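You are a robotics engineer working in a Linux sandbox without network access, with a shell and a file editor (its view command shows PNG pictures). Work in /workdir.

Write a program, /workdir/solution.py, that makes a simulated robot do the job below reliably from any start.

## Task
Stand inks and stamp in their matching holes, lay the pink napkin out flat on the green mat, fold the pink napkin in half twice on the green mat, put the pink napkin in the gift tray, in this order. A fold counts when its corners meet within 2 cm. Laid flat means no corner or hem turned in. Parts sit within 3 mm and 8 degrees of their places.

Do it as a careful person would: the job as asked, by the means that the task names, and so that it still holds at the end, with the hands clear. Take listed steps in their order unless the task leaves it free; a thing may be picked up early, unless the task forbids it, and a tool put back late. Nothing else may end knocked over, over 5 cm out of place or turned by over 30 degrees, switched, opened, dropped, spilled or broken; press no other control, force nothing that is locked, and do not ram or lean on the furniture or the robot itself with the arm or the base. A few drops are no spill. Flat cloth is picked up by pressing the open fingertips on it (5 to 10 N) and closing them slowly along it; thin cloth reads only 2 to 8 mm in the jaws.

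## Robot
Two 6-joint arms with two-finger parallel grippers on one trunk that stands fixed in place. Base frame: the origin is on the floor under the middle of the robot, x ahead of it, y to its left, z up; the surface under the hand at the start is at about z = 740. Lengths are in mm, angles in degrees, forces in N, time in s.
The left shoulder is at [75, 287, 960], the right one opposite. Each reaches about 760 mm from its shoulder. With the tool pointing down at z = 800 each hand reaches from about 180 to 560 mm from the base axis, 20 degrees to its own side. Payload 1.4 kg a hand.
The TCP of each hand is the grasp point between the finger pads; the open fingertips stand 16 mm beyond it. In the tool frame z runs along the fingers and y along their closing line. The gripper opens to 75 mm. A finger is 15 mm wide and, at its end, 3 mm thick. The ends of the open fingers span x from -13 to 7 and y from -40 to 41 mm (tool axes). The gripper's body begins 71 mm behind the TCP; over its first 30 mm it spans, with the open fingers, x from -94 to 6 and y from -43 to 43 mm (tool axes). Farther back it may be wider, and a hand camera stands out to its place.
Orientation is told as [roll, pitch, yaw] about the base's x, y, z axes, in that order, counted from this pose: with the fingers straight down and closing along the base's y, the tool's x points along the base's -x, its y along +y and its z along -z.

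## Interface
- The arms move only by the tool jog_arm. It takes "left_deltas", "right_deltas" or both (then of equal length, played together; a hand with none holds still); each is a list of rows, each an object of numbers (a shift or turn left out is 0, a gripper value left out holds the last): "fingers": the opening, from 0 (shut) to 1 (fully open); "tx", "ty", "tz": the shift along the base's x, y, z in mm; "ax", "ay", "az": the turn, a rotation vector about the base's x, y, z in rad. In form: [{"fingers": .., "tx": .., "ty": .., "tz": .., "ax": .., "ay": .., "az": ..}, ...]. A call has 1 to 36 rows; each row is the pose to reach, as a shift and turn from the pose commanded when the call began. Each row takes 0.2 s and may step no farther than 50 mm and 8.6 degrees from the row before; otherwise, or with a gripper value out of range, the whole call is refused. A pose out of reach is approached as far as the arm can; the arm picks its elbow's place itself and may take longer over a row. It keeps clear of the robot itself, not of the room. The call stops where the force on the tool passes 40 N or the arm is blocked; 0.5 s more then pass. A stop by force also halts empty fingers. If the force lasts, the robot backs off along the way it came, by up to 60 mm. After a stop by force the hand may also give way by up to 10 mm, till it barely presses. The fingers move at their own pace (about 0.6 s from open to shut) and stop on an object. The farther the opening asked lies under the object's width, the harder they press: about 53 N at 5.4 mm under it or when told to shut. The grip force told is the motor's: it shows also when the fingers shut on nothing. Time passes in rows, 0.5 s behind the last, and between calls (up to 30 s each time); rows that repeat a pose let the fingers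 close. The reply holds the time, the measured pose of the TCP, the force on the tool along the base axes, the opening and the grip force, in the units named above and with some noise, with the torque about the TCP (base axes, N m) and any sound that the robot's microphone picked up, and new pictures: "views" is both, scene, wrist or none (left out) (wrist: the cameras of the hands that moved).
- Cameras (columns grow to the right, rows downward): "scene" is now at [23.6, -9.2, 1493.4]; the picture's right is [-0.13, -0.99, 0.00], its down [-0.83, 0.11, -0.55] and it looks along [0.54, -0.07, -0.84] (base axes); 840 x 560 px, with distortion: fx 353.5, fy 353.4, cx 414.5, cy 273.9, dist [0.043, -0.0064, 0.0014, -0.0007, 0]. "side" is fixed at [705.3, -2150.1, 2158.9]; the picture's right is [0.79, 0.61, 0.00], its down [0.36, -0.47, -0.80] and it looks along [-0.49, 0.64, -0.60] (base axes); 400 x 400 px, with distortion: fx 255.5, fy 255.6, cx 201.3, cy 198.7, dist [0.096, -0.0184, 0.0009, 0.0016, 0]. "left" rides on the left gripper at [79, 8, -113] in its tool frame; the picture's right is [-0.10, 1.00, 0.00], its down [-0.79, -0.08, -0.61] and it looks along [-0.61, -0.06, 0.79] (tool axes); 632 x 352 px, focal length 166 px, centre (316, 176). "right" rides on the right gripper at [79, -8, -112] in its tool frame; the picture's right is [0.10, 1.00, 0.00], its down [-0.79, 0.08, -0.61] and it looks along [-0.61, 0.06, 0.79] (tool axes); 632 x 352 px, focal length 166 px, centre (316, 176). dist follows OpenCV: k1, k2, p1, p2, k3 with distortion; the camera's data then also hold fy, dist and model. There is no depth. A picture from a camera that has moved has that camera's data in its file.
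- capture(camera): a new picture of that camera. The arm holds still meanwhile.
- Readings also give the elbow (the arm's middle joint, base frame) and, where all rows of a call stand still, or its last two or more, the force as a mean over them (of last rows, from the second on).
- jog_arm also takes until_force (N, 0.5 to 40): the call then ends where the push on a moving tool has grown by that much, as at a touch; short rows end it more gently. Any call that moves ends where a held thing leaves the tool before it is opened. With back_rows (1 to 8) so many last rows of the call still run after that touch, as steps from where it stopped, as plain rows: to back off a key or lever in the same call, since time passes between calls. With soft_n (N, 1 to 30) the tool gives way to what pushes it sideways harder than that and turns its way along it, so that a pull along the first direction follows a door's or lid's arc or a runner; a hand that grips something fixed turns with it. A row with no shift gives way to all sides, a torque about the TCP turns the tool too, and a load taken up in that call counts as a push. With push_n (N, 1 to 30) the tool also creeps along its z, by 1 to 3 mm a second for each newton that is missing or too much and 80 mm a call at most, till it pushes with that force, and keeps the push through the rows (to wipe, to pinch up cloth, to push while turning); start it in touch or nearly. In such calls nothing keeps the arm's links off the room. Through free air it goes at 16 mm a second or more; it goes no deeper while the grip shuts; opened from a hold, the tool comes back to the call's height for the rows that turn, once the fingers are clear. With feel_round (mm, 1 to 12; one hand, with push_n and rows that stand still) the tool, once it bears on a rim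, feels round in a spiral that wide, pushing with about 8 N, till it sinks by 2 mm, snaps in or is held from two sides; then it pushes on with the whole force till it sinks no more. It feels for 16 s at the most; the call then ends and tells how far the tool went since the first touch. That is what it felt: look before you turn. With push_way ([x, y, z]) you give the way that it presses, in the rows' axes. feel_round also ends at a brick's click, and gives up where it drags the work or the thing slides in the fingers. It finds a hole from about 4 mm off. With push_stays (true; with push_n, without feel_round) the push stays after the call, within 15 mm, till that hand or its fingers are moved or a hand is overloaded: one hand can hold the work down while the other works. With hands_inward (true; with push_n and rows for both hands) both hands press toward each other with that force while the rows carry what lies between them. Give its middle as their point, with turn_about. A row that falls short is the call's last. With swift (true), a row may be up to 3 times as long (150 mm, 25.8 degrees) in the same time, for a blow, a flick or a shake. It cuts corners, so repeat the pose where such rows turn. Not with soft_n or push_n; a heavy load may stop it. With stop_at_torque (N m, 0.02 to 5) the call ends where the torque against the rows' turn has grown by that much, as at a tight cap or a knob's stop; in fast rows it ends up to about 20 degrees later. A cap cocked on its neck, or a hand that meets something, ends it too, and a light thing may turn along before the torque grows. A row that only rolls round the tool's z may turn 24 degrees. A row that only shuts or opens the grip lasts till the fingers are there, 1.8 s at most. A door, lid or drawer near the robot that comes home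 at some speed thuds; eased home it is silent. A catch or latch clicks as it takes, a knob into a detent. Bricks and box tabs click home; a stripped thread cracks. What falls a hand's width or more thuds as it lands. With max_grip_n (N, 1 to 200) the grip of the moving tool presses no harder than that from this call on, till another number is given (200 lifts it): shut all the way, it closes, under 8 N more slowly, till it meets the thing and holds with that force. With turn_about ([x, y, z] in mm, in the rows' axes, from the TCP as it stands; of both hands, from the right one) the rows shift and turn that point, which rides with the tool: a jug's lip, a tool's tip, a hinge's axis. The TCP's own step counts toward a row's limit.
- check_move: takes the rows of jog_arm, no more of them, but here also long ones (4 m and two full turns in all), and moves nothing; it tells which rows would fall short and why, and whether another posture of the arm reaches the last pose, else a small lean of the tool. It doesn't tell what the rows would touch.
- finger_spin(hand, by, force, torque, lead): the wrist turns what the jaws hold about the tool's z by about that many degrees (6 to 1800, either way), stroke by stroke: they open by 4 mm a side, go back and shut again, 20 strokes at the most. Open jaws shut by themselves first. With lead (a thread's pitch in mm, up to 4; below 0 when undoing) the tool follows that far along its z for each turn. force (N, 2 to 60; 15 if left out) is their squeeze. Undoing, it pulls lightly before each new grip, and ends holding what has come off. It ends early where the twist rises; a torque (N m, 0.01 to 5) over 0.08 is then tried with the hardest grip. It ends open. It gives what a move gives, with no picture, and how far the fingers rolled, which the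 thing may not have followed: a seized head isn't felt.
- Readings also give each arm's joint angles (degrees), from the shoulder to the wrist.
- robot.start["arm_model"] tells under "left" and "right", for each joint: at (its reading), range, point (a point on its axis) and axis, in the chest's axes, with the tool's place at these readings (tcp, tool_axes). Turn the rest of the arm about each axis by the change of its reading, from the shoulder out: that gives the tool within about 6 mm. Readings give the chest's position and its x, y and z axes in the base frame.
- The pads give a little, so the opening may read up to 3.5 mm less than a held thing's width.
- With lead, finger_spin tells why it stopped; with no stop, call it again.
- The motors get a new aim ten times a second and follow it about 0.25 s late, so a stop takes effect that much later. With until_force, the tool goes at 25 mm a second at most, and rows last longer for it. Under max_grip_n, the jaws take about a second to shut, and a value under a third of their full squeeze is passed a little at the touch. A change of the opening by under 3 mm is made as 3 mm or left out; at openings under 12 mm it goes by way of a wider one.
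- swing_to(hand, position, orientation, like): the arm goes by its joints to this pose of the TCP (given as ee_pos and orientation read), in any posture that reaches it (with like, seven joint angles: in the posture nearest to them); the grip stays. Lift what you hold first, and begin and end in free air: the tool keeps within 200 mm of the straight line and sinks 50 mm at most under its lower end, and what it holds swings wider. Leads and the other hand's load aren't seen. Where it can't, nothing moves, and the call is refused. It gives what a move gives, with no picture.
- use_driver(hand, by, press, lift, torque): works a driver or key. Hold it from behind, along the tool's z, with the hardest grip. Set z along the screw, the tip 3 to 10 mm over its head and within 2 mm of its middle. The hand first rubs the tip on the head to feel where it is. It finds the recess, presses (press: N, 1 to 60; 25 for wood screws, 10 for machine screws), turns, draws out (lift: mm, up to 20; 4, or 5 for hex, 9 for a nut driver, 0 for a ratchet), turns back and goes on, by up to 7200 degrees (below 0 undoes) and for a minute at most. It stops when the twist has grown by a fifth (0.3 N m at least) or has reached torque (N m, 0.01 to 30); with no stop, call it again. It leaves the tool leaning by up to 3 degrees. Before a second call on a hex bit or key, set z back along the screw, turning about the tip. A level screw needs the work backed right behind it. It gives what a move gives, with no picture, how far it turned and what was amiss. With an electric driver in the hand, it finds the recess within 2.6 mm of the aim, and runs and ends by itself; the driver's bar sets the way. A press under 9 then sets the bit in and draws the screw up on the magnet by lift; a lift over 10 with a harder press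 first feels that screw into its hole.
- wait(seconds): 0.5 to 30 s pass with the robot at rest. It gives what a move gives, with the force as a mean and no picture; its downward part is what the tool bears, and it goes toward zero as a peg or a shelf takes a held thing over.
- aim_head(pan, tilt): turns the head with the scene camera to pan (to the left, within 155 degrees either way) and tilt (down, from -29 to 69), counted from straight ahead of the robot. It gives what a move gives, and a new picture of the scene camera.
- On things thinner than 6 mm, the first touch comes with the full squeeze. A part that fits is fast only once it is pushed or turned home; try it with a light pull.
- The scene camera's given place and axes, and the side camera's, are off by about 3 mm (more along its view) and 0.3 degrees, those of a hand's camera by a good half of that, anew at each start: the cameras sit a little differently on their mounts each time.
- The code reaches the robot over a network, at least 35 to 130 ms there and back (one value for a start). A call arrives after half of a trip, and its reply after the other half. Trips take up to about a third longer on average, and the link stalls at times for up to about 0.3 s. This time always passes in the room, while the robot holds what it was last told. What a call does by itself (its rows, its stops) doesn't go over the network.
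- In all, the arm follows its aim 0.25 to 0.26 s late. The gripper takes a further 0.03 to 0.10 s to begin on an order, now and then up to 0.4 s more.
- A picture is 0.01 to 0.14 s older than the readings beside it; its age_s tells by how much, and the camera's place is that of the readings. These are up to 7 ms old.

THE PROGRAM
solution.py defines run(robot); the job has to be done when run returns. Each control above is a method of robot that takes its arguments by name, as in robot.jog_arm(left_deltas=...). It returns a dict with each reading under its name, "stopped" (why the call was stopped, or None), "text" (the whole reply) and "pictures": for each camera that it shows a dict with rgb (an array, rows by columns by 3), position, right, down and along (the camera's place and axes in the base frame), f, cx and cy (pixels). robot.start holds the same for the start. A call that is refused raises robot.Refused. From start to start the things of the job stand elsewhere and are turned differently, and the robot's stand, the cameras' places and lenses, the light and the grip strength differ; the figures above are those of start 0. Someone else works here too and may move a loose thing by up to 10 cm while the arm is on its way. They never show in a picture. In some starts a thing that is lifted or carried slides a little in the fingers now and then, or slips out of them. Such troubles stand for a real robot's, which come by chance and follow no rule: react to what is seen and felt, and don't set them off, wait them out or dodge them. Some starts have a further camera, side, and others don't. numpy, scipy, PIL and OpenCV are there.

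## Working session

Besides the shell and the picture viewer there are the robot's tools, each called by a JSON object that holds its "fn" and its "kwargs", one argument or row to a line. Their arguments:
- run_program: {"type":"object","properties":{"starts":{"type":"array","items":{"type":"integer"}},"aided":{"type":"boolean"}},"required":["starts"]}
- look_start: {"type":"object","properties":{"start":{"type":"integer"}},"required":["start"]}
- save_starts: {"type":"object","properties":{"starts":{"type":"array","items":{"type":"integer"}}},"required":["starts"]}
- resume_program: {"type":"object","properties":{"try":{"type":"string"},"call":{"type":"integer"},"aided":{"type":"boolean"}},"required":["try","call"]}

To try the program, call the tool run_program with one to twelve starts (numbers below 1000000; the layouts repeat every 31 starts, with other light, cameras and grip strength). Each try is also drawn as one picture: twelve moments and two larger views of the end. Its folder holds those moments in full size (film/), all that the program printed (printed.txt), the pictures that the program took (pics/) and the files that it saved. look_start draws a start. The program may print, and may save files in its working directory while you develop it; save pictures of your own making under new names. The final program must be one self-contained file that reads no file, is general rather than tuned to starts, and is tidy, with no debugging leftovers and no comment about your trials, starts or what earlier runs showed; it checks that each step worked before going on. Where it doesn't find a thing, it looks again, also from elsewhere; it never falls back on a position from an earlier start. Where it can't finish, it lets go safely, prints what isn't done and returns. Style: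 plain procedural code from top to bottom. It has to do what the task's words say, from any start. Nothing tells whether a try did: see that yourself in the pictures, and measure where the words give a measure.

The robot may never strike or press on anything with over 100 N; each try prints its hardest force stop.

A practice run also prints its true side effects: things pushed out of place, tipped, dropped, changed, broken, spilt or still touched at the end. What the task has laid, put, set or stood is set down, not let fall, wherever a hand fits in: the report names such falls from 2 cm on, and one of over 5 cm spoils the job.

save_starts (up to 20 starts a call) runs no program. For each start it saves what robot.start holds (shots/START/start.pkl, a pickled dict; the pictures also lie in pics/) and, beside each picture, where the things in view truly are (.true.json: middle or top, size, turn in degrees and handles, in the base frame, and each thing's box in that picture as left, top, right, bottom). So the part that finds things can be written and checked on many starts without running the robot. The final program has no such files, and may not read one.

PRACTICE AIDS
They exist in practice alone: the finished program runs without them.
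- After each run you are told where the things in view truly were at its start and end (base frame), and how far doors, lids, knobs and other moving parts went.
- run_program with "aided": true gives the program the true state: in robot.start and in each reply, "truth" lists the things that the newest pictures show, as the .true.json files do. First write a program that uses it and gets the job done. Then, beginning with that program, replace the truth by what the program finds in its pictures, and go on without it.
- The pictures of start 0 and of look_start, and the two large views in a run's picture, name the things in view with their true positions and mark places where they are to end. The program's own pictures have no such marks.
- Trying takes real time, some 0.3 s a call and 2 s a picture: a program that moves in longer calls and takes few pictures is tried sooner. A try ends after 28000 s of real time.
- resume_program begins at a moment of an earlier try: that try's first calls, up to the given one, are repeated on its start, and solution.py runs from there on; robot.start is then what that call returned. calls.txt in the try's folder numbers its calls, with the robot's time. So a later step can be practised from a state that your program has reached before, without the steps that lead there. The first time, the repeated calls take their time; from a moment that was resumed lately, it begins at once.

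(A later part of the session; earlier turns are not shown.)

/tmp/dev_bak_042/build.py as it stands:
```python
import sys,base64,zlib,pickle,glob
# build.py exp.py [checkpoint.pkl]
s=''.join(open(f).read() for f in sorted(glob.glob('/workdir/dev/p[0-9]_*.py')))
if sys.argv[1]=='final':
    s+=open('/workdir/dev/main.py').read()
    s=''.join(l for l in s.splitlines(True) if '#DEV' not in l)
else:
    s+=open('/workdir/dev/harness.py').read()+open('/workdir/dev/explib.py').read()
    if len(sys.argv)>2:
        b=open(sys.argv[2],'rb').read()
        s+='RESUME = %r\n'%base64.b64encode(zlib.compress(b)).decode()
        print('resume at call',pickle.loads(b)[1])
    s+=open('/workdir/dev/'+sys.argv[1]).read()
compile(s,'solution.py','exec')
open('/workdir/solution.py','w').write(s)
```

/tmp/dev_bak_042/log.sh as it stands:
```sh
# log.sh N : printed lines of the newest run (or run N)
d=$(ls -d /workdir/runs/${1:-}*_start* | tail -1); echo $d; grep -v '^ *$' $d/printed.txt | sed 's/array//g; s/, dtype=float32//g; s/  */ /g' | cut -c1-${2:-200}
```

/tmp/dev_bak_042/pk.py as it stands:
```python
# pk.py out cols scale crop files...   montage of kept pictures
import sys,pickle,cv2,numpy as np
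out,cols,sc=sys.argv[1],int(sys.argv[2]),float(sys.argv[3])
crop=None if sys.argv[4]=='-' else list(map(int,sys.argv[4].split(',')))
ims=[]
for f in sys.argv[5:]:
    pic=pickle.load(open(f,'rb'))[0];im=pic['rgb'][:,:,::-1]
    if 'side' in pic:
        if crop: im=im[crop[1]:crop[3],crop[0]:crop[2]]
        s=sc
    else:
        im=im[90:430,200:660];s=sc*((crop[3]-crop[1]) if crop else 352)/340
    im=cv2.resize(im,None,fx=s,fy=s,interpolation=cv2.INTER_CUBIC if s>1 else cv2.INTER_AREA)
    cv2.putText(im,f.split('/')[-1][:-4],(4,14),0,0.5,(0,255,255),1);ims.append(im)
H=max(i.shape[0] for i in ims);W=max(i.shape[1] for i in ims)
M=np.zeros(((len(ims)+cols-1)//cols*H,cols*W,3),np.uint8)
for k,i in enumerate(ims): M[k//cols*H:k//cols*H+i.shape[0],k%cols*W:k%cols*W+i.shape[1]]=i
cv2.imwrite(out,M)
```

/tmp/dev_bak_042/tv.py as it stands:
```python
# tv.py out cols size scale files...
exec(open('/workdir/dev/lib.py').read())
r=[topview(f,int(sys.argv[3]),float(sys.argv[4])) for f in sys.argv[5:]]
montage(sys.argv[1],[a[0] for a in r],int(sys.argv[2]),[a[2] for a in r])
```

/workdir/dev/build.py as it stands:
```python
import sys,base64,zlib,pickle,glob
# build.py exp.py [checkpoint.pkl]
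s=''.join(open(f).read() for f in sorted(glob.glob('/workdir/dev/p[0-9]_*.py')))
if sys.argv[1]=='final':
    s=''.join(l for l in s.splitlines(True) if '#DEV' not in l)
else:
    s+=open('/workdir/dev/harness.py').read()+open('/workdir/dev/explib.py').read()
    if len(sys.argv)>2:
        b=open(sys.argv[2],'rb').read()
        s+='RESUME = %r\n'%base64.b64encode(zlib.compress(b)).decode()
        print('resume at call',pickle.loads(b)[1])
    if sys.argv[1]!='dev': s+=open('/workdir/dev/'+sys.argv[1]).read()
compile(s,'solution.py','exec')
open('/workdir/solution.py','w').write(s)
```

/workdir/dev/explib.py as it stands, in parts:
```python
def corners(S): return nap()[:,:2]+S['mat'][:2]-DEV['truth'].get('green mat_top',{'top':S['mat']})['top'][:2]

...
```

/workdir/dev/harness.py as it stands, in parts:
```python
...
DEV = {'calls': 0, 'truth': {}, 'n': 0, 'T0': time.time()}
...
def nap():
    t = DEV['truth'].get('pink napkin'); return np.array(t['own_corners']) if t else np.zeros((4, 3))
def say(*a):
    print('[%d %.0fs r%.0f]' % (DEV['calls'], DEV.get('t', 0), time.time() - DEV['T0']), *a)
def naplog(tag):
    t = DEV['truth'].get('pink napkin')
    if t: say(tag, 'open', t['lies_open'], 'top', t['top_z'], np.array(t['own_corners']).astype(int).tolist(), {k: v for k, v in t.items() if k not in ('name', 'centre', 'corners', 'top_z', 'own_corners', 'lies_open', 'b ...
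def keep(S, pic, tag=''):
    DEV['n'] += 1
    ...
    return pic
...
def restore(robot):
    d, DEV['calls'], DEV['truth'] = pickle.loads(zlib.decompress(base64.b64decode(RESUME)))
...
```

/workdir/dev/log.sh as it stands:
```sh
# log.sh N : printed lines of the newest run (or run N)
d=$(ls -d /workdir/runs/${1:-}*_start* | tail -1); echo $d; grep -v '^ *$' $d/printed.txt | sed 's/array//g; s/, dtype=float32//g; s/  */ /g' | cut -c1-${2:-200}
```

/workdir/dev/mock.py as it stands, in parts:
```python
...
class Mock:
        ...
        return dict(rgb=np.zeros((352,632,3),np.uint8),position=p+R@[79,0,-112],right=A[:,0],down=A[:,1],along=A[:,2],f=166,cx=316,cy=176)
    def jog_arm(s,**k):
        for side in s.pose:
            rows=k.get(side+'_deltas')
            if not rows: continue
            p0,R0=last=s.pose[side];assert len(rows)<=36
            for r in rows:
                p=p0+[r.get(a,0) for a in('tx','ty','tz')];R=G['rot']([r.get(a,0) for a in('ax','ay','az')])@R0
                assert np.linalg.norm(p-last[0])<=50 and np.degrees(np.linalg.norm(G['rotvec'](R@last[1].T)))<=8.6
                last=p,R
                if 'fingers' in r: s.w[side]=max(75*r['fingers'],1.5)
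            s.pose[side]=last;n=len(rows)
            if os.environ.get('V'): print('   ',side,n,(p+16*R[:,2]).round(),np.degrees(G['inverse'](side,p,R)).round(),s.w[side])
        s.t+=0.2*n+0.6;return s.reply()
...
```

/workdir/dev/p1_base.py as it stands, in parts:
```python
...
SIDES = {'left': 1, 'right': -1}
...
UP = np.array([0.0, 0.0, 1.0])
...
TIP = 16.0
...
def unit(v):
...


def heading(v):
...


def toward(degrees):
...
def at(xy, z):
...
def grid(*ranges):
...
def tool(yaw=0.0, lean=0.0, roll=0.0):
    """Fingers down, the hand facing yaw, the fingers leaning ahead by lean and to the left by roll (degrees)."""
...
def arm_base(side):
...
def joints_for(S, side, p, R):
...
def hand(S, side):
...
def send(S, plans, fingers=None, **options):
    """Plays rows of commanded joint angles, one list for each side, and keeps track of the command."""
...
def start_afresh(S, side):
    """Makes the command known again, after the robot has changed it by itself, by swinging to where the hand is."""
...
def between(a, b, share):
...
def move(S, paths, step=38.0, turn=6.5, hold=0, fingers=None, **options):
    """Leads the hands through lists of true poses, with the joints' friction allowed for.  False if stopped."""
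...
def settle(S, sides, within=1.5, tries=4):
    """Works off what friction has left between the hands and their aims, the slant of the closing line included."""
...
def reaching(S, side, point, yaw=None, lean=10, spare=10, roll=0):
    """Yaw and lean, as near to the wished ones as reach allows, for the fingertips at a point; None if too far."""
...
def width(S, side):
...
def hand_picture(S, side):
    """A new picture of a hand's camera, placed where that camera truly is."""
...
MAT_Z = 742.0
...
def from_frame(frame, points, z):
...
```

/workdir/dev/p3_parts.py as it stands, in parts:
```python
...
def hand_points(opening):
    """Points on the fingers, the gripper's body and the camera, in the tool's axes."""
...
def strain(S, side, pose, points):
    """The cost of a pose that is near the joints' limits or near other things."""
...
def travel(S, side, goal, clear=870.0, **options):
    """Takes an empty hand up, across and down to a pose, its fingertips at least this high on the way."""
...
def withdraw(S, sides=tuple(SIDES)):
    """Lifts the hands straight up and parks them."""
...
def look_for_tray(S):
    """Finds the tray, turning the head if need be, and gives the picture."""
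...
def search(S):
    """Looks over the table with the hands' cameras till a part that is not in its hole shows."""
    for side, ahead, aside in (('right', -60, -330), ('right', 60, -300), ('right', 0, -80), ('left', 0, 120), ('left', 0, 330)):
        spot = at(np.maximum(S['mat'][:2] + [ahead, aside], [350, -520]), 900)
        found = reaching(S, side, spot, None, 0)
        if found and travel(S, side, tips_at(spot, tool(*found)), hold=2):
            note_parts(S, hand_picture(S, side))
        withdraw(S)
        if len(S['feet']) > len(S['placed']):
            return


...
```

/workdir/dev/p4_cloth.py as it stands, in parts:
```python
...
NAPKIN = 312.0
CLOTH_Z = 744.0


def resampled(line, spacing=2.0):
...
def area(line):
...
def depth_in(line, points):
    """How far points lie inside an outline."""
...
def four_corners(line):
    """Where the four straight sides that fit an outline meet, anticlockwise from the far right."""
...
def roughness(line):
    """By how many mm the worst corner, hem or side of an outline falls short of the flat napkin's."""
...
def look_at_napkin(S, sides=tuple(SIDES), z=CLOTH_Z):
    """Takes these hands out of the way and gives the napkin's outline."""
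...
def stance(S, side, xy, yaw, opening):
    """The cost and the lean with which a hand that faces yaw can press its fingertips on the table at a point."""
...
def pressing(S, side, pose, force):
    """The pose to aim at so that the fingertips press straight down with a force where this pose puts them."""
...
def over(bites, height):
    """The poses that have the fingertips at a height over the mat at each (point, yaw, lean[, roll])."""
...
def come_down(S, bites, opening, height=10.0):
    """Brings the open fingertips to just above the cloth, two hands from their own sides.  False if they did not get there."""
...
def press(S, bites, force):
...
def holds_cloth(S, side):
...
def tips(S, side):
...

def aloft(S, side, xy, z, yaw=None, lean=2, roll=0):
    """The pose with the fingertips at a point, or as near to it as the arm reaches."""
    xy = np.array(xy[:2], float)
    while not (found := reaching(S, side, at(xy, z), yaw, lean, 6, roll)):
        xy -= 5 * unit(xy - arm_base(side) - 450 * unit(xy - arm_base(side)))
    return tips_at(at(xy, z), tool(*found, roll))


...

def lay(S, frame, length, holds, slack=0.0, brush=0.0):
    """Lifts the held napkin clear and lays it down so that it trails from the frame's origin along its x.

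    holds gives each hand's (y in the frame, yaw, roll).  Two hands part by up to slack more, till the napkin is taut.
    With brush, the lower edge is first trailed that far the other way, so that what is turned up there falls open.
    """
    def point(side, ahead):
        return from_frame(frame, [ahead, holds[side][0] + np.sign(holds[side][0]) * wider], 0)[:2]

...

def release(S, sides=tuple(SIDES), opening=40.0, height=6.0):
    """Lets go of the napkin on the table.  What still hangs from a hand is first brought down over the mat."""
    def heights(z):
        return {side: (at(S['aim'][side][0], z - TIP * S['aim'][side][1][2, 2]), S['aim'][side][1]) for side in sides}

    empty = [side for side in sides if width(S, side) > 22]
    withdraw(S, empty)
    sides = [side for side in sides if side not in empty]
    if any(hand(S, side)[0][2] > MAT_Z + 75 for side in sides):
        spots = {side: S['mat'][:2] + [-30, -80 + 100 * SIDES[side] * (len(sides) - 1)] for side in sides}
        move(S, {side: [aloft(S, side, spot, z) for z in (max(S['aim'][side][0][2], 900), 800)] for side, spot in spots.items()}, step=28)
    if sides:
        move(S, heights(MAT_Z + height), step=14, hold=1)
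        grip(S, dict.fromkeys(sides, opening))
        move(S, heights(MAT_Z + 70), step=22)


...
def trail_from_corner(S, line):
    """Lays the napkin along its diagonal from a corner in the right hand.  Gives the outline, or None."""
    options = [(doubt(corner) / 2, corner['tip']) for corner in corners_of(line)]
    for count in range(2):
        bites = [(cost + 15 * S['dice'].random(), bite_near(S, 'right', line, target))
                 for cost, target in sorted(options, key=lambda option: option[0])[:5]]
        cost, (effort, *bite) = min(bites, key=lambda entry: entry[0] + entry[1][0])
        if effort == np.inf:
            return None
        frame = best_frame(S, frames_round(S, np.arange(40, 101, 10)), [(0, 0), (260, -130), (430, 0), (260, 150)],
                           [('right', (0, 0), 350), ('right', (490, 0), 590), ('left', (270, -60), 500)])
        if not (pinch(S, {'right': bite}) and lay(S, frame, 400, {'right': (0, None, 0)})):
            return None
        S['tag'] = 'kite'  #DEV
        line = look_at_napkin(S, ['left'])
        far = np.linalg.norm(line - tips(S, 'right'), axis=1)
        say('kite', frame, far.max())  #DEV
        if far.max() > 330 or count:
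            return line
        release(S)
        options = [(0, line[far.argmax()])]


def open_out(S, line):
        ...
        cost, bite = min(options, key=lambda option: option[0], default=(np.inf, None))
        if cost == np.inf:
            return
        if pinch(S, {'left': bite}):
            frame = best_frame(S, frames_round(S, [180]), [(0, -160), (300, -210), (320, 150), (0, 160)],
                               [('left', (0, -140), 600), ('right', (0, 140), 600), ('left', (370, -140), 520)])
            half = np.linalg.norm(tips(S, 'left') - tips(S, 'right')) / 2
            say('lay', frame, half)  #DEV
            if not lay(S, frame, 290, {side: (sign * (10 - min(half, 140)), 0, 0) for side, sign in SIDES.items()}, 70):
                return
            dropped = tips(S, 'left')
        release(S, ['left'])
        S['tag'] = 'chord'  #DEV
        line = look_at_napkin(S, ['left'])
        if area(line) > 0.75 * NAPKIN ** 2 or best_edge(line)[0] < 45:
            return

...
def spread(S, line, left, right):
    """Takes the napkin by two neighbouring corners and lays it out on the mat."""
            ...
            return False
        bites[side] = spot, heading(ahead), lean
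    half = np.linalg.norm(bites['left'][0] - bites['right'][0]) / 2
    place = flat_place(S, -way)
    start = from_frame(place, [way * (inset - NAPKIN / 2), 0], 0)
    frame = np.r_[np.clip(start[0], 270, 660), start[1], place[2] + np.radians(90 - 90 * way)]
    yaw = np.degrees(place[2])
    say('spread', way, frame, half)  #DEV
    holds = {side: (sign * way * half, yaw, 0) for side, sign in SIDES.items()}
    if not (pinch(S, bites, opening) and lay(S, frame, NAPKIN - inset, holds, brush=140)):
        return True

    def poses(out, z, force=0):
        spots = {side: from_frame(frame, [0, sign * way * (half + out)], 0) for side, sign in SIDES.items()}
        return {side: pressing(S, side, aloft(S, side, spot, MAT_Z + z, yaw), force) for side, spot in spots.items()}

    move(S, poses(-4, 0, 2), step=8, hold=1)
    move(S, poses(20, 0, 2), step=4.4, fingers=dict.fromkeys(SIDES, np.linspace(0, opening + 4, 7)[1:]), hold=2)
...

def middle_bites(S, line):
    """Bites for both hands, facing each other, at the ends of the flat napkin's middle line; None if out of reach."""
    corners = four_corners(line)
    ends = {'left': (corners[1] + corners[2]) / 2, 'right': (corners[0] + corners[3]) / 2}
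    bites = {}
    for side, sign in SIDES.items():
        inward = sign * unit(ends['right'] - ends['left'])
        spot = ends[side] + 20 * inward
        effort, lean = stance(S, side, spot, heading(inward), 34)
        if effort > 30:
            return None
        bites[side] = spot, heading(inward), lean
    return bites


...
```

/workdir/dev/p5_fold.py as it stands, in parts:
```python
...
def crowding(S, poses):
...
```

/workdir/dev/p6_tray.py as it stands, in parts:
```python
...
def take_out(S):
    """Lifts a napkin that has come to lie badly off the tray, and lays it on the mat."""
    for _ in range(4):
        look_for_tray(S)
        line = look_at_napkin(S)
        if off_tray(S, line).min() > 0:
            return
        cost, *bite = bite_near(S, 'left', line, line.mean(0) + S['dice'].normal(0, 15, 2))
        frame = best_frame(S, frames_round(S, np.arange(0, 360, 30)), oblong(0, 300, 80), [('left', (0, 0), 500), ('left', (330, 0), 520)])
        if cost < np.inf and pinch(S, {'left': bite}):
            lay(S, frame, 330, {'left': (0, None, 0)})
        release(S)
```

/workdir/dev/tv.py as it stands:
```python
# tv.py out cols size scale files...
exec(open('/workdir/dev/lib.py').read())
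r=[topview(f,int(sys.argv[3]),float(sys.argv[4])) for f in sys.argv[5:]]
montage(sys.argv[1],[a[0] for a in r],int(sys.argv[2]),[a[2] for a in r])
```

```bash
cd /workdir; for d in runs/070_start*; do echo $d $(grep -a -c "robot's body" $d/printed.txt) $(grep -a -c "other arm" $d/printed.txt) $(grep -a -c ' pinch ' $d/printed.txt); done | tr '\n' ';'; echo; f=$(grep -a -l "robot's body" runs/070_start*/printed.txt | head -1); grep -a -B3 -A2 "robot's body" runs/070_start19/printed.txt | sed 's/  */ /g'| cut -c1-190 | sed -n 1,22p; echo; grep -a -h -B1 'passed its limit' runs/070_start*/printed.txt | sed 's/  */ /g; s/the force on the tool passed its limit//; s/(the readings.*//' | cut -c1-150 | grep -v '^--' | head -30
```

```text
runs/070_start0 0 7 30;runs/070_start1 0 5 28;runs/070_start12 0 2 27;runs/070_start16 0 3 27;runs/070_start17 0 3 30;runs/070_start18 1 0 33;runs/070_start19 6 2 29;runs/070_start3 0 0 24;runs/070_start4 0 2 27;runs/070_start5 0 1 29;runs/070_start8 57 4 25;runs/070_start9 8 6 26;
[724 1208s r2245] pinch [('l', [441, 81, 4, 3]), ('r', [458, -157, 4, 3])] [[[-14, 6], [2, -2]], [[1, -3], [-1, -1]], [[1, -3], [-3, -2]], [[0, -2], [0, -1]]] [1.7, 1.7]
[725 1211s r2255] before brush [[490, 36, 993], [504, -176, 1021], [513, -240, 802], [514, 50, 765]]
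[727 1216s r2269] up run 388 wider 0 open 0.14 top 1065.0 [[649, 33, 991], [656, -179, 1019], [657, -253, 809], [645, 41, 767]] 
NOTE 728 ["left hand out of reach, approached as far as the arm can: row 23 (row 23: the arm would meet the robot's body; short by 15.0 mm and 1.0 degrees)"]
[735 1230s r2299] spread open 0.93 top 756.0 [[274, 48, 743], [250, -216, 744], [555, -245, 743], [567, 64, 743]] 
[735 1230s r2299] RESULT spread [293 265 306 309 405 422] edge 48 area 0.946 rough 16.7
--
[838 1427s r2598] pinch [('l', [340, -22, -1, 3])] [[[-3, 2]]] [2.0]
[838 1427s r2598] pinched [[-2, 0, 0, -2], [17, 25, 26, 18]] [7 1 3 9] [2.0, 25.8]
[840 1430s r2608] pulled [[-8, 11, 11, -8], [20, 38, 39, 21]] [7 1 2 9] [2.0, 25.8]
NOTE 841 ["left hand out of reach, approached as far as the arm can: row 9 (row 9: the arm would meet the robot's body; short by 23.0 mm and 3.0 degrees)"]
[842 1433s r2620] rolled [[-12, 11, 11, -12], [42, 38, 38, 44]] [7 1 2 9] [2.0, 25.8]
[851 1451s r2673] taken, end 120.8 [[-12, 43, 45, -13], [42, 19, 18, 44]] [7 1 2 9] [2.0, 3.1]
--
[950 1645s r3099] pinch [('l', [430, 132, -16, 3]), ('r', [380, -71, -16, 3])] [[[0, 0], [1, -1]]] [1.7, 1.7]
[951 1649s r3108] before brush [[546, 22, 803], [546, -229, 826], [500, -202, 1033], [514, 37, 1022]]
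[953 1653s r3120] up run 388 wider 0 open 0.12 top 1079.0 [[697, 34, 819], [691, -216, 832], [648, -201, 1034], [661, 42, 1035]] 
NOTE 955 ["left hand out of reach, approached as far as the arm can: row 3 (row 3: the arm would meet the robot's body; short by 15.0 mm and 1.0 degrees)", "right hand out of reach, approach
[961 1669s r3154] spread open 0.94 top 762.0 [[556, 46, 760], [533, -235, 762], [241, -238, 746], [259, 74, 747]] 
[961 1669s r3154] RESULT spread [298 281 292 312 424 412] edge 28 area 0.969 rough 9.5
--
[1023 1789s r3340] pinch [('l', [274, 48, 4, -6]), ('r', [292, -202, 4, 3])] [[[2, -1], [0, -1]]] [1.7, 1.7]


stopped: stopped in row 8 (left hand):  at 46 N 
stopped: stopped in row 8 (left hand):  at 42 N 
[1050 1879s r3349] spread -1.0 [660. 18.4 3.1] 118.98273683576203
stopped: stopped in row 4 (left hand):  at 40 N 

stopped: stopped in row 18 (right hand):  at 42 N 
stopped: stopped in row 7 (right hand):  at 46 N 
[712 1257s r2554] shoulder [429.8 18.1] 208 177 91 19 0
stopped: stopped in row 4 (left hand):  at 40 N 

stopped: stopped in row 12 (left hand):  at 47 N 
stopped: stopped in row 7 (left hand):  at 46 N 
[519 828s r1213] up run 380 wider 26 open 0.25 top 1058.0 [[305, 79, 998], [216, 103, 894], [313, -45, 977], [255, -124, 1050]] 
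stopped: stopped in row 3 (left hand):  at 40 N 
[621 1016s r1760] up run 380 wider 20 open 0.11 top 1061.0 [[318, -160, 862], [270, -105, 1042], [245, 74, 1042], [272, 56, 785]] 
stopped: stopped in row 4 (left hand):  at 40 N 
stopped: stopped in row 1 (left hand):  at 40 N 
[621 1031s r1780] spread -1.0 [642.1 -24.9 3.1] 107.25775623987772
stopped: stopped in row 3 (right hand):  at 40 N 
[406 624s r884] up run 380 wider 19 open 0.14 top 1058.0 [[202, 91, 989], [239, 171, 896], [272, -98, 808], [237, -140, 1018]] 
stopped: stopped in row 5 (left hand):  at 40 N 
[501 805s r1402] up run 380 wider 25 open 0.12 top 1068.0 [[278, 37, 790], [325, -17, 929], [238, -152, 1004], [246, 75, 1029]] 
stopped: stopped in row 2 (left hand):  at 40 N 
```

```bash
cd /workdir; cat runs/070_start*/printed.txt | grep -a ' pinch ' | python3 -c "
import sys,re,ast
import numpy as np
rows=[]
for l in sys.stdin:
    m=re.search(r'pinch (\[.*?\)\]) (\[\[\[.*\]\]\]) (\[.*\])',l)
    if not m: continue
    b,mi,w=map(ast.literal_eval,m.groups())
    for k,(s,v) in enumerate(b):
        base=np.array([60,300 if s=='l' else -300]);d=np.array(v[:2])-base
        rows.append((s,len(b),np.hypot(*d),v[2]-np.degrees(np.arctan2(d[1],d[0])),v[3],w[k]))
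for n in (1,2):
  for s in 'lr':
    r=np.array([x[2:] for x in rows if x[0]==s and x[1]==n]);print(n,s,len(r),'fail',(r[:,3]<0.9).sum(),[ (int(a),int(b),int(c)) for a,b,c,d in r if d<0.9])
"
```

```text
1 l 109 fail 7 [(502, 0, 6), (450, -1, 3), (480, -1, 3), (493, 2, 3), (489, 2, 3), (393, -4, 3), (506, 3, 12)]
1 r 121 fail 19 [(450, 4, 3), (441, 4, 3), (486, -4, 6), (488, 19, 6), (500, 3, 9), (545, 4, 18), (523, -4, 12), (505, 4, 9), (614, -2, 33), (554, 3, 21), (501, 4, 6), (506, 3, 6), (510, 3, 9), (373, 4, 3), (371, 4, 3), (459, -1, 3), (346, 14, 3), (267, 2, 3), (408, -2, 3)]
2 l 105 fail 9 [(413, 5, 3), (427, -58, 3), (421, -55, 3), (436, -62, 3), (437, -63, 3), (606, 22, 30), (328, 35, 3), (412, -66, 3), (414, -68, 3)]
2 r 105 fail 14 [(477, 64, 3), (524, 72, 15), (309, -46, 0), (312, -47, -6), (357, -25, 3), (378, 76, 3), (325, -49, -6), (559, -26, 21), (393, -25, 3), (389, -31, 3), (371, -29, 3), (364, -43, 3), (358, -32, 3), (362, -41, 3)]
```

```bash
cd /workdir; cp dev/p4_cloth.py dev/old_p4f.py; python3 - <<'E'
s=open('dev/p4_cloth.py').read()
old=s[s.index('def lay(S, frame'):s.index('def release(')]
new='''def lay(S, frame, length, holds, slack=0.0, shake=True):
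    """Lifts the held napkin clear, shakes it out and lays it down so that it trails from the frame's origin along its x.

    holds gives each hand's (y in the frame, yaw).  Two hands part by up to slack more, till the napkin is taut.
    """
    def point(side, ahead):
        return from_frame(frame, [ahead, holds[side][0] + np.sign(holds[side][0]) * wider], 0)[:2]

    def stage(ahead, z):
        return {side: aloft(S, side, point(side, ahead), z, yaw) for side, (_, yaw) in holds.items()}

    top, run, wider = MAT_Z + length + 12, length + 90, 0.0
    while run > length and not all(point(side, run)[0] > max(250, S['mat'][0] - 200)
                                   and reaching(S, side, at(point(side, run), top), yaw, 2, 6)
                                   for side, (_, yaw) in holds.items()):
        run -= 5
    middle = 0.55 * run
    start, rise = stage(middle, top + 20), {}
    for side in holds:
        (p, R), (far, turned) = S['aim'][side], start[side]
        spot, R_half = between((p + TIP * R[:, 2], R), (far + TIP * turned[:, 2], turned), 0.4)
        half_way = aloft(S, side, spot, MAT_Z + max(0.65 * length, 150), heading(R_half[:, 0]) + 180)
        rise[side] = [(p + UP * 50, R), half_way, start[side]][0 if p[2] < top else 2:]
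    if not move(S, rise, step=32, hold=1):
        return False
    settle(S, holds, 4, 1)
    for _ in range(int(slack / 7)):
        wider += 7
        move(S, stage(middle, top + 20), hold=1)
        settle(S, holds, 4, 1)
        lack = (np.linalg.norm(point('left', middle) - point('right', middle)) - np.linalg.norm(tips(S, 'left') - tips(S, 'right'))) / 2
        if lack > 7:
            wider -= lack
            break
    say('before shake', nap().astype(int).tolist())  #DEV
    if shake:
        wider -= 6
        swings = [stage(middle + ahead, top + 20 + up) for ahead, up in S.get('shake', SHAKE)]
        send(S, {side: [joints_for(S, side, *poses[side]) for poses in swings] for side in holds}, swift=True)
        say('after shake', nap().astype(int).tolist(), S['reply']['stopped'], [width(S, side) for side in holds])  #DEV
        S['aim'].update(swings[-1])
        wider += 6
    move(S, stage(run, top), step=26, hold=3)
    naplog('up run %d wider %d' % (run, wider))  #DEV
    late = 0.6 * (run - length)
    stages = [stage(late + (run - late) * share, MAT_Z + 24 + (top - MAT_Z - 24) * share) for share in (0.8, 0.6, 0.4, 0.2, 0)]
    return (move(S, {side: [poses[side] for poses in stages + [stage(0, MAT_Z + 16)]] for side in holds}, step=26, hold=1)
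            and all(holds_cloth(S, side) for side in holds))


'''
s=s.replace(old,new)
s=s.replace("CLOTH_Z = 744.0\n","CLOTH_Z = 744.0\nSHAKE = [(-65, 0), (-65, 0), (65, 0), (65, 0), (-65, 0), (-65, 0), (65, 0), (65, 0), (0, 0)]\n")
s=s.replace("lay(S, frame, 400, {'right': (0, None, 0)})","lay(S, frame, 400, {'right': (0, None)}, shake=False)")
s=s.replace("(sign * (10 - min(half, 140)), 0, 0)","(sign * (10 - min(half, 140)), 0)")
s=s.replace("(sign * way * half, yaw, 0)","(sign * way * half, yaw)").replace("holds, brush=140)","holds)")
s=s.replace("def aloft(S, side, xy, z, yaw=None, lean=2, roll=0):","def aloft(S, side, xy, z, yaw=None):").replace("yaw, lean, 6, roll)):","yaw, 2, 6)):").replace("tool(*found, roll))","tool(*found))")
open('dev/p4_cloth.py','w').write(s)
s=open('dev/p6_tray.py').read()
s=s.replace("lay(S, frame, 330, {'left': (0, None, 0)})","lay(S, frame, 330, {'left': (0, None)}, shake=False)")
open('dev/p6_tray.py','w').write(s)
E
cat >> dev/explib.py <<'E'
def revive(robot,call):
    S=restore(robot);DEV['calls']=call
    for side in SIDES: start_afresh(S,side)
    look_for_tray(S);return S
def state(S,tag):
    S['tag']=tag;line=look_at_napkin(S)
    say('STATE',tag,'area %.3f rough %.1f'%(area(line)/312**2,roughness(line)),'depth',depth_in(line,corners(S)).round(),'z',(nap()[:,2]-742).round());return line
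def closeup(S,side,xy,yaw=None):
    travel(S,side,aloft(S,side,xy,MAT_Z+25,yaw),hold=1,fingers={side:60});keep(S,hand_picture(S,side),'close')
E
cat > dev/exp51.py <<'E'
def run(robot):
    try:
        S=revive(robot,411)
        line=state(S,'a')
        closeup(S,'right',corners(S)[3]+[-10,0])
        withdraw(S)
        for k in range(2):
            C=four_corners(line)
            spread(S,line,C[2],C[3]);release(S)
            line=state(S,'shaken%d'%k)
            if roughness(line)<12: break
            S['shake']=[(-70,0),(70,0)]*4+[(0,0)]
    except Exception: print(traceback.format_exc())
    print(' \n'*1100)
E
sed -i 's/def jog_arm(s,\*\*k):/def swing_to(s,**k): return s.reply()\n    def jog_arm(s,**k):/; s/<=50 and/<=(150 if k.get("swift") else 50) and/; s/)))<=8.6/)))<=(25.8 if k.get("swift") else 8.6)/; s/r\[k+._joint angles.\]=\[0\]\*7/r[k+"_joint angles"]=[0]*7/' dev/mock.py
python3 dev/build.py exp51.py runs/070_start5/ck_parts.pkl; python3 dev/mock.py runs/070_start5/ck_parts.pkl runs/070_start5/p411_head_spread.pkl | grep -v '^ *$' | cut -c1-200
```

```text
resume at call 317
[415 0s r0] a open 0.35 top 803.0 [[539, -14, 743], [517, -111, 741], [622, -247, 741], [688, -46, 741]] 
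[415 0s r0] STATE a area 0.924 rough 26.4 depth [   4.  -71. -237. -138.] z [ 1. -1. -1. -1.]
[418 10s r0] spread 1.0 [270.   73.6   0. ] 123.09563793813153
[434 35s r0] pinch [('l', [254, 181, 2, -6]), ('r', [276, -64, 2, -3])] [[[-4, 6], [-7, -13]], [[0, 4], [-1, -6]], [[2, -1], [0, -1]]] [1.5, 1.5]
[436 39s r0] before shake [[539, -14, 743], [517, -111, 741], [622, -247, 741], [688, -46, 741]]
[437 41s r0] after shake [[539, -14, 743], [517, -111, 741], [622, -247, 741], [688, -46, 741]] None [1.5, 1.5]
[438 44s r1] up run 388 wider 0 open 0.35 top 803.0 [[539, -14, 743], [517, -111, 741], [622, -247, 741], [688, -46, 741]] 
[444 58s r1] shaken0 open 0.35 top 803.0 [[539, -14, 743], [517, -111, 741], [622, -247, 741], [688, -46, 741]] 
[444 58s r1] STATE shaken0 area 0.924 rough 26.4 depth [   4.  -71. -237. -138.] z [ 1. -1. -1. -1.]
[444 58s r1] spread 1.0 [270.   73.6   0. ] 123.09563793813153
[460 82s r1] pinch [('l', [254, 181, 2, -6]), ('r', [276, -64, 2, -3])] [[[-4, 6], [-7, -13]], [[0, 4], [-1, -6]], [[2, -1], [0, -1]]] [1.5, 1.5]
[462 86s r1] before shake [[539, -14, 743], [517, -111, 741], [622, -247, 741], [688, -46, 741]]
[463 89s r1] after shake [[539, -14, 743], [517, -111, 741], [622, -247, 741], [688, -46, 741]] None [1.5, 1.5]
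[464 91s r1] up run 388 wider 0 open 0.35 top 803.0 [[539, -14, 743], [517, -111, 741], [622, -247, 741], [688, -46, 741]] 
[470 105s r1] shaken1 open 0.35 top 803.0 [[539, -14, 743], [517, -111, 741], [622, -247, 741], [688, -46, 741]] 
[470 105s r1] STATE shaken1 area 0.924 rough 26.4 depth [   4.  -71. -237. -138.] z [ 1. -1. -1. -1.]
```

{"fn": "resume_program", "kwargs": {
  "try": "070_start5",
  "call": 411,
  "aided": true
}}

```text
start 5: the program ran to its end; ended at 734 s after 49 calls; force stops 0; side effects: none; picture: runs/079_start5/film.png
truly, at the start (base frame, mm): gift tray middle [440.0, 441.0, 754.0], turned -171.0 degrees; blue ink bottle middle [275.0, -201.0, 769.0], turned -77.0 degrees; red ink bottle middle [406.0, -221.0, 769.0], turned -121.0 degrees; yellow ink bottle middle [370.0, -312.0, 769.0], turned 100.0 degrees; green ink bottle middle [299.0, -318.0, 769.0], turned 144.0 degrees; snowflake stamp middle [328.0, -230.0, 767.0], turned -169.0 degrees; pink napkin middle [574.0, -107.0, 759.0], its own corners [[539.0, -14.0, 743.0], [517.0, -111.0, 741.0], [622.0, -247.0, 741.0], [688.0, -46.0, 741.0]], 35% lying open; green mat top [425.0, 100.0, 742.0], turned -90.0 degrees; gift tray top [445.0, 410.0, 745.0], turned -171.0 degrees; green album page middle [346.0, -415.0, 755.0], turned -87.0 degrees; purple album page middle [432.0, -415.0, 755.0], turned -88.0 degrees; ribbed drying rest middle [435.0, -415.0, 746.0], turned -90.0 degrees; red album page middle [518.0, -415.0, 755.0], turned -91.0 degrees
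truly, at the end (base frame, mm): gift tray middle [432.0, 435.0, 754.0], turned -169.0 degrees; blue ink bottle middle [492.0, 554.0, 773.0], turned 52.0 degrees; red ink bottle middle [454.0, 547.0, 773.0], turned -9.0 degrees; yellow ink bottle middle [415.0, 540.0, 773.0], turned -141.0 degrees; green ink bottle middle [377.0, 533.0, 773.0], turned -102.0 degrees; snowflake stamp middle [337.0, 525.0, 771.0], turned -75.0 degrees; pink napkin middle [394.0, 71.0, 744.0], its own corners [[237.0, -71.0, 753.0], [252.0, 236.0, 745.0], [561.0, 210.0, 744.0], [497.0, 2.0, 749.0]], 90% lying open; green mat top [425.0, 100.0, 742.0], turned -90.0 degrees; gift tray top [438.0, 404.0, 745.0], turned -169.0 degrees; green album page middle [346.0, -415.0, 755.0], turned -87.0 degrees; purple album page middle [432.0, -415.0, 755.0], turned -88.0 degrees; white album page middle [346.0, -553.0, 755.0], turned -89.0 degrees; ribbed drying rest middle [435.0, -415.0, 746.0], turned -90.0 degrees; album front cover middle [436.0, -553.0, 756.0], turned -92.0 degrees; ribbed drying rest middle [435.0, -553.0, 746.0], turned -90.0 degrees
en 0.1 top 1070.0 [[638, -59, 1040], [657, 211, 1029], [686, 189, 792], [696, -63, 844]] 
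[460 734s r1084] shaken1 open 0.9 top 766.0 [[237, -71, 753], [252, 236, 745], [561, 210, 744], [497, 2, 749]] 
[460 734s r1084] STATE shaken1 area 0.912 rough 32.0 depth [-4. -3. -7. 45.] z [11.  3.  2.  7.]
```

```bash
cd /workdir; sh dev/log.sh; d=$(ls -d runs/*_start* | tail -1); python3 dev/tv.py v.png 3 330 1.2 $d/p*_head_{a,shaken*}.pkl; python3 dev/pk.py v2.png 1 2 - $d/p*close.pkl
```

```text
/workdir/runs/079_start5
[415 631s r890] a open 0.91 top 767.0 [[250, -93, 749], [240, 219, 744], [540, 231, 744], [498, 17, 747]] 
[415 631s r890] STATE a area 0.925 rough 27.1 depth [-2. -3. -7. 52.] z [7. 2. 2. 5.]
[418 641s r900] spread 1.0 [270. 73.6 0. ] 123.41475240591109
[428 662s r930] pinch [('l', [254, 181, 2, -6]), ('r', [276, -64, 2, -3])] [[[4, 0], [1, -1]]] [2.2, 2.2]
[430 667s r940] before shake [[477, -60, 1065], [477, 210, 1050], [542, 201, 822], [538, -78, 862]]
[431 669s r947] after shake [[486, -57, 1060], [486, 210, 1050], [548, 220, 825], [564, -58, 850]] None [2.2, 2.2]
[432 672s r953] up run 388 wider 0 open 0.12 top 1073.0 [[652, -59, 1038], [659, 209, 1023], [684, 195, 796], [709, -61, 841]] 
[438 686s r982] shaken0 open 0.9 top 767.0 [[240, -72, 754], [247, 239, 744], [549, 227, 744], [496, 11, 747]] 
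[438 686s r982] STATE shaken0 area 0.926 rough 26.1 depth [-4. -3. -6. 50.] z [12. 2. 2. 5.]
[438 686s r982] spread 1.0 [270. 73.6 0. ] 124.4627443594091
stopped: stopped in row 3 (left hand): the held thing left the tool; the commanded pose is now the measured one
[450 710s r1020] pinch [('l', [258, 201, -1, -6]), ('r', [269, -48, -1, -6])] [[[3, 0], [3, -1]]] [2.2, 1.4]
[452 715s r1033] before shake [[464, -58, 1071], [478, 207, 1047], [523, 193, 814], [530, -88, 865]]
[453 717s r1042] after shake [[480, -58, 1065], [490, 206, 1042], [564, 198, 812], [548, -83, 858]] None [2.2, 1.4]
[454 720s r1051] up run 388 wider 0 open 0.1 top 1070.0 [[638, -59, 1040], [657, 211, 1029], [686, 189, 792], [696, -63, 844]] 
[460 734s r1084] shaken1 open 0.9 top 766.0 [[237, -71, 753], [252, 236, 745], [561, 210, 744], [497, 2, 749]] 
[460 734s r1084] STATE shaken1 area 0.912 rough 32.0 depth [-4. -3. -7. 45.] z [11. 3. 2. 7.]
```

View /workdir/v.png

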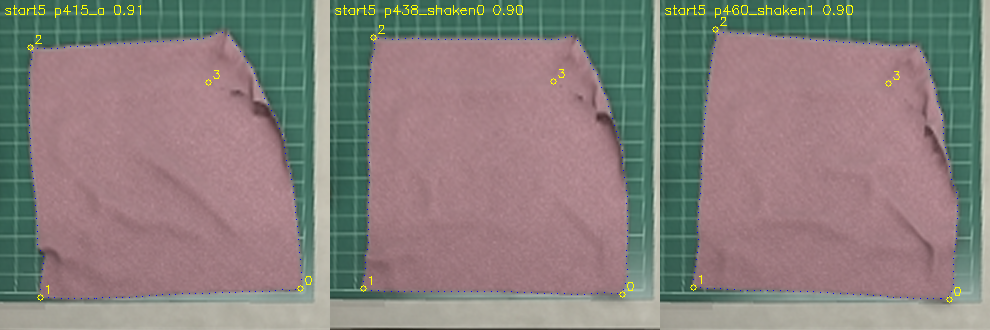

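View /workdir/v2.png

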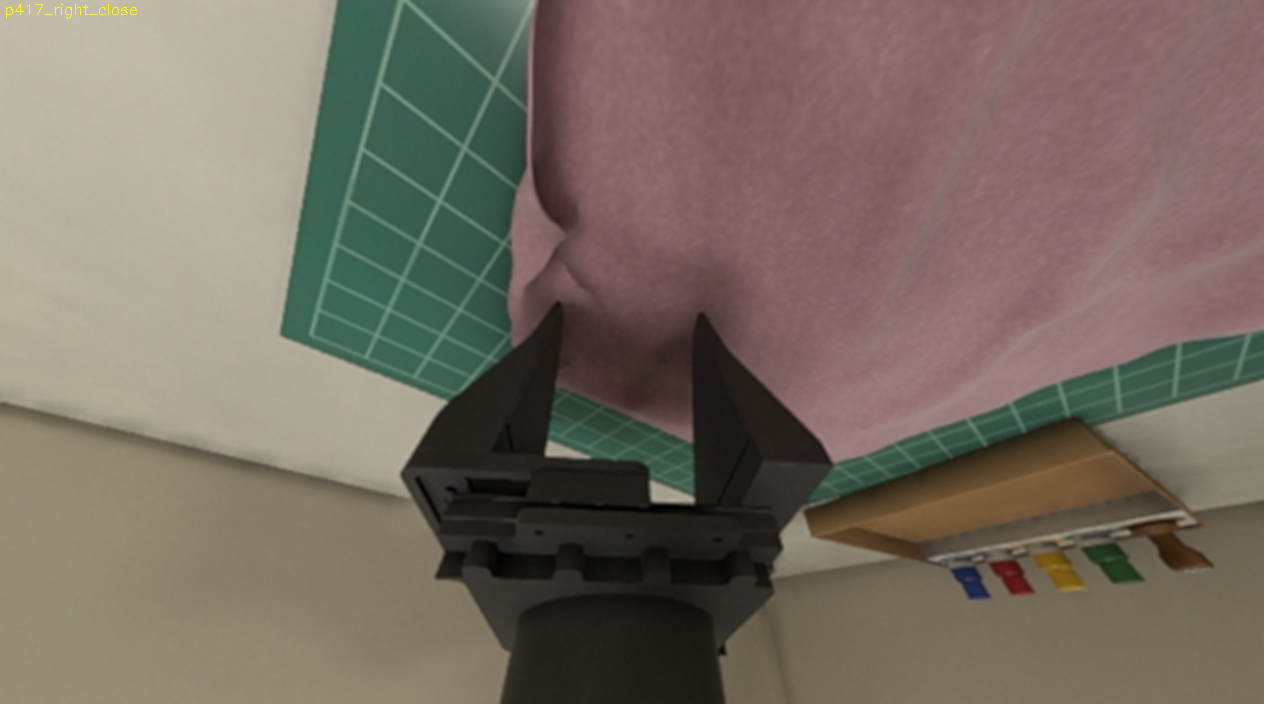

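```bash
cd /workdir; python3 - <<'E'
s=open('dev/p4_cloth.py').read()
new='''def stroking(xy, z, way, turn, lean, tilt, opening):
    """The pose in which the hindmost finger, slanted like a spatula, has its end at a point and faces a way (degrees)."""
    R = tool(way + turn, lean, -np.sign(turn) * tilt)
    ends = grid([-13, 7], [-opening / 2 - 3, opening / 2 + 3], [TIP]) @ R.T
    ends = ends[np.argsort(ends[:, :2] @ toward(way))[:2]]
    return at(xy, MAT_Z + z) - at(ends.mean(0), ends[:, 2].min()), R


def stroke(S, line, start, end, force=1.5, opening=50.0):
    """Holds the napkin down with one hand while a finger of the other strokes it from start to end.  False if out of reach."""
    way, points, best = heading(end - start), hand_points(opening), (np.inf,)
    behind = start - np.outer(np.arange(60, 400, 20), toward(way))
    behind = behind[depth_in(line, behind) > 25][::-1]
    for side, other in (('left', 'right'), ('right', 'left')):
        slants = [(sum(strain(S, side, stroking(xy, 0, way, *slant, opening), points) for xy in (start, end))
                   + (40 - slant[2]) / 2 + abs(slant[1]) / 4, tuple(slant))
                  for slant in grid([-90, 90], range(-12, 37, 6), range(0, 41, 10))]
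        for spot in behind[::2]:
            yaw = heading(spot - arm_base(other))
            effort, lean = stance(S, other, spot, yaw, 24)
            for cost, slant in sorted(slants)[:8]:
                if cost + effort < best[0]:
                    pin = {other: (spot, yaw, lean)}
                    cost += effort + crowding(S, dict(over(pin, 0), **{side: stroking(start, 0, way, *slant, opening)}))
                    best = min(best, (cost, side, slant, pin), key=lambda entry: entry[0])
    say('stroke', start, end, best)  #DEV
    if best[0] > 80:
        return False
    _, side, slant, pin = best

    def pose(share, z):
        return stroking(start + share * (end - start), z, way, *slant, opening)

    if (come_down(S, pin, 24) and press(S, pin, 10) and travel(S, side, pose(0, 50), fingers={side: opening})
            and move(S, {side: pose(0, 8)}, step=15, hold=1)):
        settle(S, [side], 2, 3)
        move(S, {side: pressing(S, side, pose(0, 1), force)}, step=6, hold=1)
        for share in (0.33, 0.67, 1):
            move(S, {side: pressing(S, side, pose(share, 1), force)}, step=8)
            say('stroked', share, hand(S, side)[0] - pose(share, 0)[0], S['reply'][side + '_force'], nap().astype(int).tolist())  #DEV
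    lifted = {side: hand(S, side) for side in SIDES}
    move(S, {side: [(p + UP * 3, R), (p + UP * 50, R)] for side, (p, R) in lifted.items()}, step=18)
    return True


'''
s=s.replace('def middle_bites(',new+'def middle_bites(')
open('dev/p4_cloth.py','w').write(s)
E
cat > dev/exp52.py <<'E'
def run(robot):
    try:
        S=revive(robot,411)
        line=state(S,'a')
        for force in (1.5,4):
            C=four_corners(line);say(C)
            T=C[3]+C[1]-C[2];d=unit(T-line.mean(0));k=((line-T)@d).argmax();gap=np.linalg.norm(line-T,axis=1).min();d=unit(T-line[np.linalg.norm(line-T,axis=1).argmin()])
            stroke(S,line,T-d*(2*gap+35),T+d*12,force)
            line=state(S,'stroke%d'%force)
            if roughness(line)<12: break
    except Exception: print(traceback.format_exc())
    print(' \n'*1100)
E
python3 dev/build.py exp52.py runs/070_start5/ck_parts.pkl; python3 dev/mock.py runs/070_start5/ck_parts.pkl runs/070_start5/p411_head_spread.pkl | grep -v '^ *$' | cut -c1-200|head -9
```

```text
resume at call 317
[415 0s r0] a open 0.35 top 803.0 [[539, -14, 743], [517, -111, 741], [622, -247, 741], [688, -46, 741]] 
[415 0s r0] STATE a area 0.924 rough 26.4 depth [   4.  -71. -237. -138.] z [ 1. -1. -1. -1.]
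[415 0s r0] [[ 555.   -35.9]
 [ 539.8  238. ]
 [ 238.5  215.1]
 [ 251.9 -112.5]]
[415 0s r0] stroke [463.   49.3] [559.7 -99.7] (np.float64(20.085305733647235), 'right', (np.float64(90.0), np.float64(36.0), np.float64(30.0)), {'left': (array([375.9, 183.5]), np.float64(-20.2475705
[429 22s r0] stroked 0.33 [-3.8 -2.   2.7] [0, 0, 0] [[539, -14, 743], [517, -111, 741], [622, -247, 741], [688, -46, 741]]
[430 24s r0] stroked 0.67 [-4.5 -1.9  2.4] [0, 0, 0] [[539, -14, 743], [517, -111, 741], [622, -247, 741], [688, -46, 741]]
```

{"fn": "resume_program", "kwargs": {
  "try": "070_start5",
  "call": 411,
  "aided": true
}}

```text
start 5: the program ran to its end; ended at 672 s after 32 calls; force stops 0; side effects: none; picture: runs/080_start5/film.png
truly, at the start (base frame, mm): gift tray middle [440.0, 441.0, 754.0], turned -171.0 degrees; blue ink bottle middle [275.0, -201.0, 769.0], turned -77.0 degrees; red ink bottle middle [406.0, -221.0, 769.0], turned -121.0 degrees; yellow ink bottle middle [370.0, -312.0, 769.0], turned 100.0 degrees; green ink bottle middle [299.0, -318.0, 769.0], turned 144.0 degrees; snowflake stamp middle [328.0, -230.0, 767.0], turned -169.0 degrees; pink napkin middle [574.0, -107.0, 759.0], its own corners [[539.0, -14.0, 743.0], [517.0, -111.0, 741.0], [622.0, -247.0, 741.0], [688.0, -46.0, 741.0]], 35% lying open; green mat top [425.0, 100.0, 742.0], turned -90.0 degrees; gift tray top [445.0, 410.0, 745.0], turned -171.0 degrees; green album page middle [346.0, -415.0, 755.0], turned -87.0 degrees; purple album page middle [432.0, -415.0, 755.0], turned -88.0 degrees; ribbed drying rest middle [435.0, -415.0, 746.0], turned -90.0 degrees; red album page middle [518.0, -415.0, 755.0], turned -91.0 degrees
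truly, at the end (base frame, mm): gift tray middle [432.0, 435.0, 754.0], turned -169.0 degrees; blue ink bottle middle [492.0, 554.0, 773.0], turned 52.0 degrees; red ink bottle middle [454.0, 547.0, 773.0], turned -9.0 degrees; yellow ink bottle middle [415.0, 540.0, 773.0], turned -141.0 degrees; green ink bottle middle [377.0, 533.0, 773.0], turned -102.0 degrees; snowflake stamp middle [337.0, 525.0, 771.0], turned -75.0 degrees; pink napkin middle [394.0, 73.0, 744.0], its own corners [[250.0, -93.0, 749.0], [240.0, 219.0, 744.0], [540.0, 231.0, 744.0], [498.0, 17.0, 747.0]], 91% lying open; green mat top [425.0, 100.0, 742.0], turned -90.0 degrees; gift tray top [438.0, 404.0, 745.0], turned -169.0 degrees; green album page middle [346.0, -415.0, 755.0], turned -87.0 degrees; purple album page middle [432.0, -415.0, 755.0], turned -88.0 degrees; white album page middle [346.0, -553.0, 755.0], turned -89.0 degrees; ribbed drying rest middle [435.0, -415.0, 746.0], turned -90.0 degrees; album front cover middle [436.0, -553.0, 756.0], turned -92.0 degrees; ribbed drying rest middle [435.0, -553.0, 746.0], turned -90.0 degrees
he arm can: row 1 (row 1: the arm would meet the other arm; short by 44.0 mm and 2.0 degrees)']
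[443 672s r47] stroke4 open 0.91 top 767.0 [[250, -93, 749], [240, 219, 744], [540, 231, 744], [498, 17, 747]] 
[443 672s r47] STATE stroke4 area 0.925 rough 26.5 depth [-2. -3. -6. 52.] z [7. 2. 2. 5.]
```

```bash
cd /workdir; sh dev/log.sh | sed 's/np.float64//g'; d=$(ls -d runs/*_start* | tail -1); python3 dev/tv.py v.png 3 330 1.2 $d/p*_head_{a,stroke*}.pkl
```

```text
/workdir/runs/080_start5
[415 631s r5] a open 0.91 top 767.0 [[250, -93, 749], [240, 219, 744], [540, 231, 744], [498, 17, 747]] 
[415 631s r5] STATE a area 0.925 rough 26.4 depth [-2. -3. -6. 52.] z [7. 2. 2. 5.]
[415 631s r5] [[ 555.1 -36. ]
 [ 539.8 237.8]
 [ 238.3 215.4]
 [ 252.1 -112.3]]
[415 631s r5] stroke [462.1 49.4] [ 560.2 -100. ] ((67.05670547759678), 'right', ((90.0), (36.0), (40.0)), {'left': (([418.2, 116.2]), (-27.1586777165
NOTE 423 ['right hand out of reach, approached as far as the arm can: row 11 (row 11: the arm would meet the other arm; short by 14.0 mm and 2.0 degrees)']
stopped: stopped in row 12 (left hand): the arm was blocked (arm near the other arm); the commanded pose is now the measured one
[426 650s r30] stroke1 open 0.91 top 767.0 [[250, -93, 749], [240, 219, 744], [540, 231, 744], [498, 17, 747]] 
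[426 650s r30] STATE stroke1 area 0.925 rough 26.5 depth [-2. -3. -6. 52.] z [7. 2. 2. 5.]
[426 650s r30] [[ 555.1 -35.8]
 [ 539.8 237.8]
 [ 238.4 215.3]
 [ 252.1 -112.5]]
[426 650s r30] stroke [466.8 52.1] [ 559.8 -100.2] ((19.911110798325016), 'right', ((90.0), (36.0), (30.0)), {'left': (([383.4, 188.7]), (-18.99391460
NOTE 434 ['right hand out of reach, approached as far as the arm can: row 14 (row 14: the arm would meet the other arm; short by 28.0 mm and 0.0 degrees)']
NOTE 436 ['left hand out of reach, approached as far as the arm can: row 2 (row 2: the arm would meet the other arm; short by 19.0 mm and 2.0 degrees)']
NOTE 439 ['left hand out of reach, approached as far as the arm can: row 1 (row 1: the arm would meet the other arm; short by 44.0 mm and 2.0 degrees)']
[443 672s r47] stroke4 open 0.91 top 767.0 [[250, -93, 749], [240, 219, 744], [540, 231, 744], [498, 17, 747]] 
[443 672s r47] STATE stroke4 area 0.925 rough 26.5 depth [-2. -3. -6. 52.] z [7. 2. 2. 5.]
```

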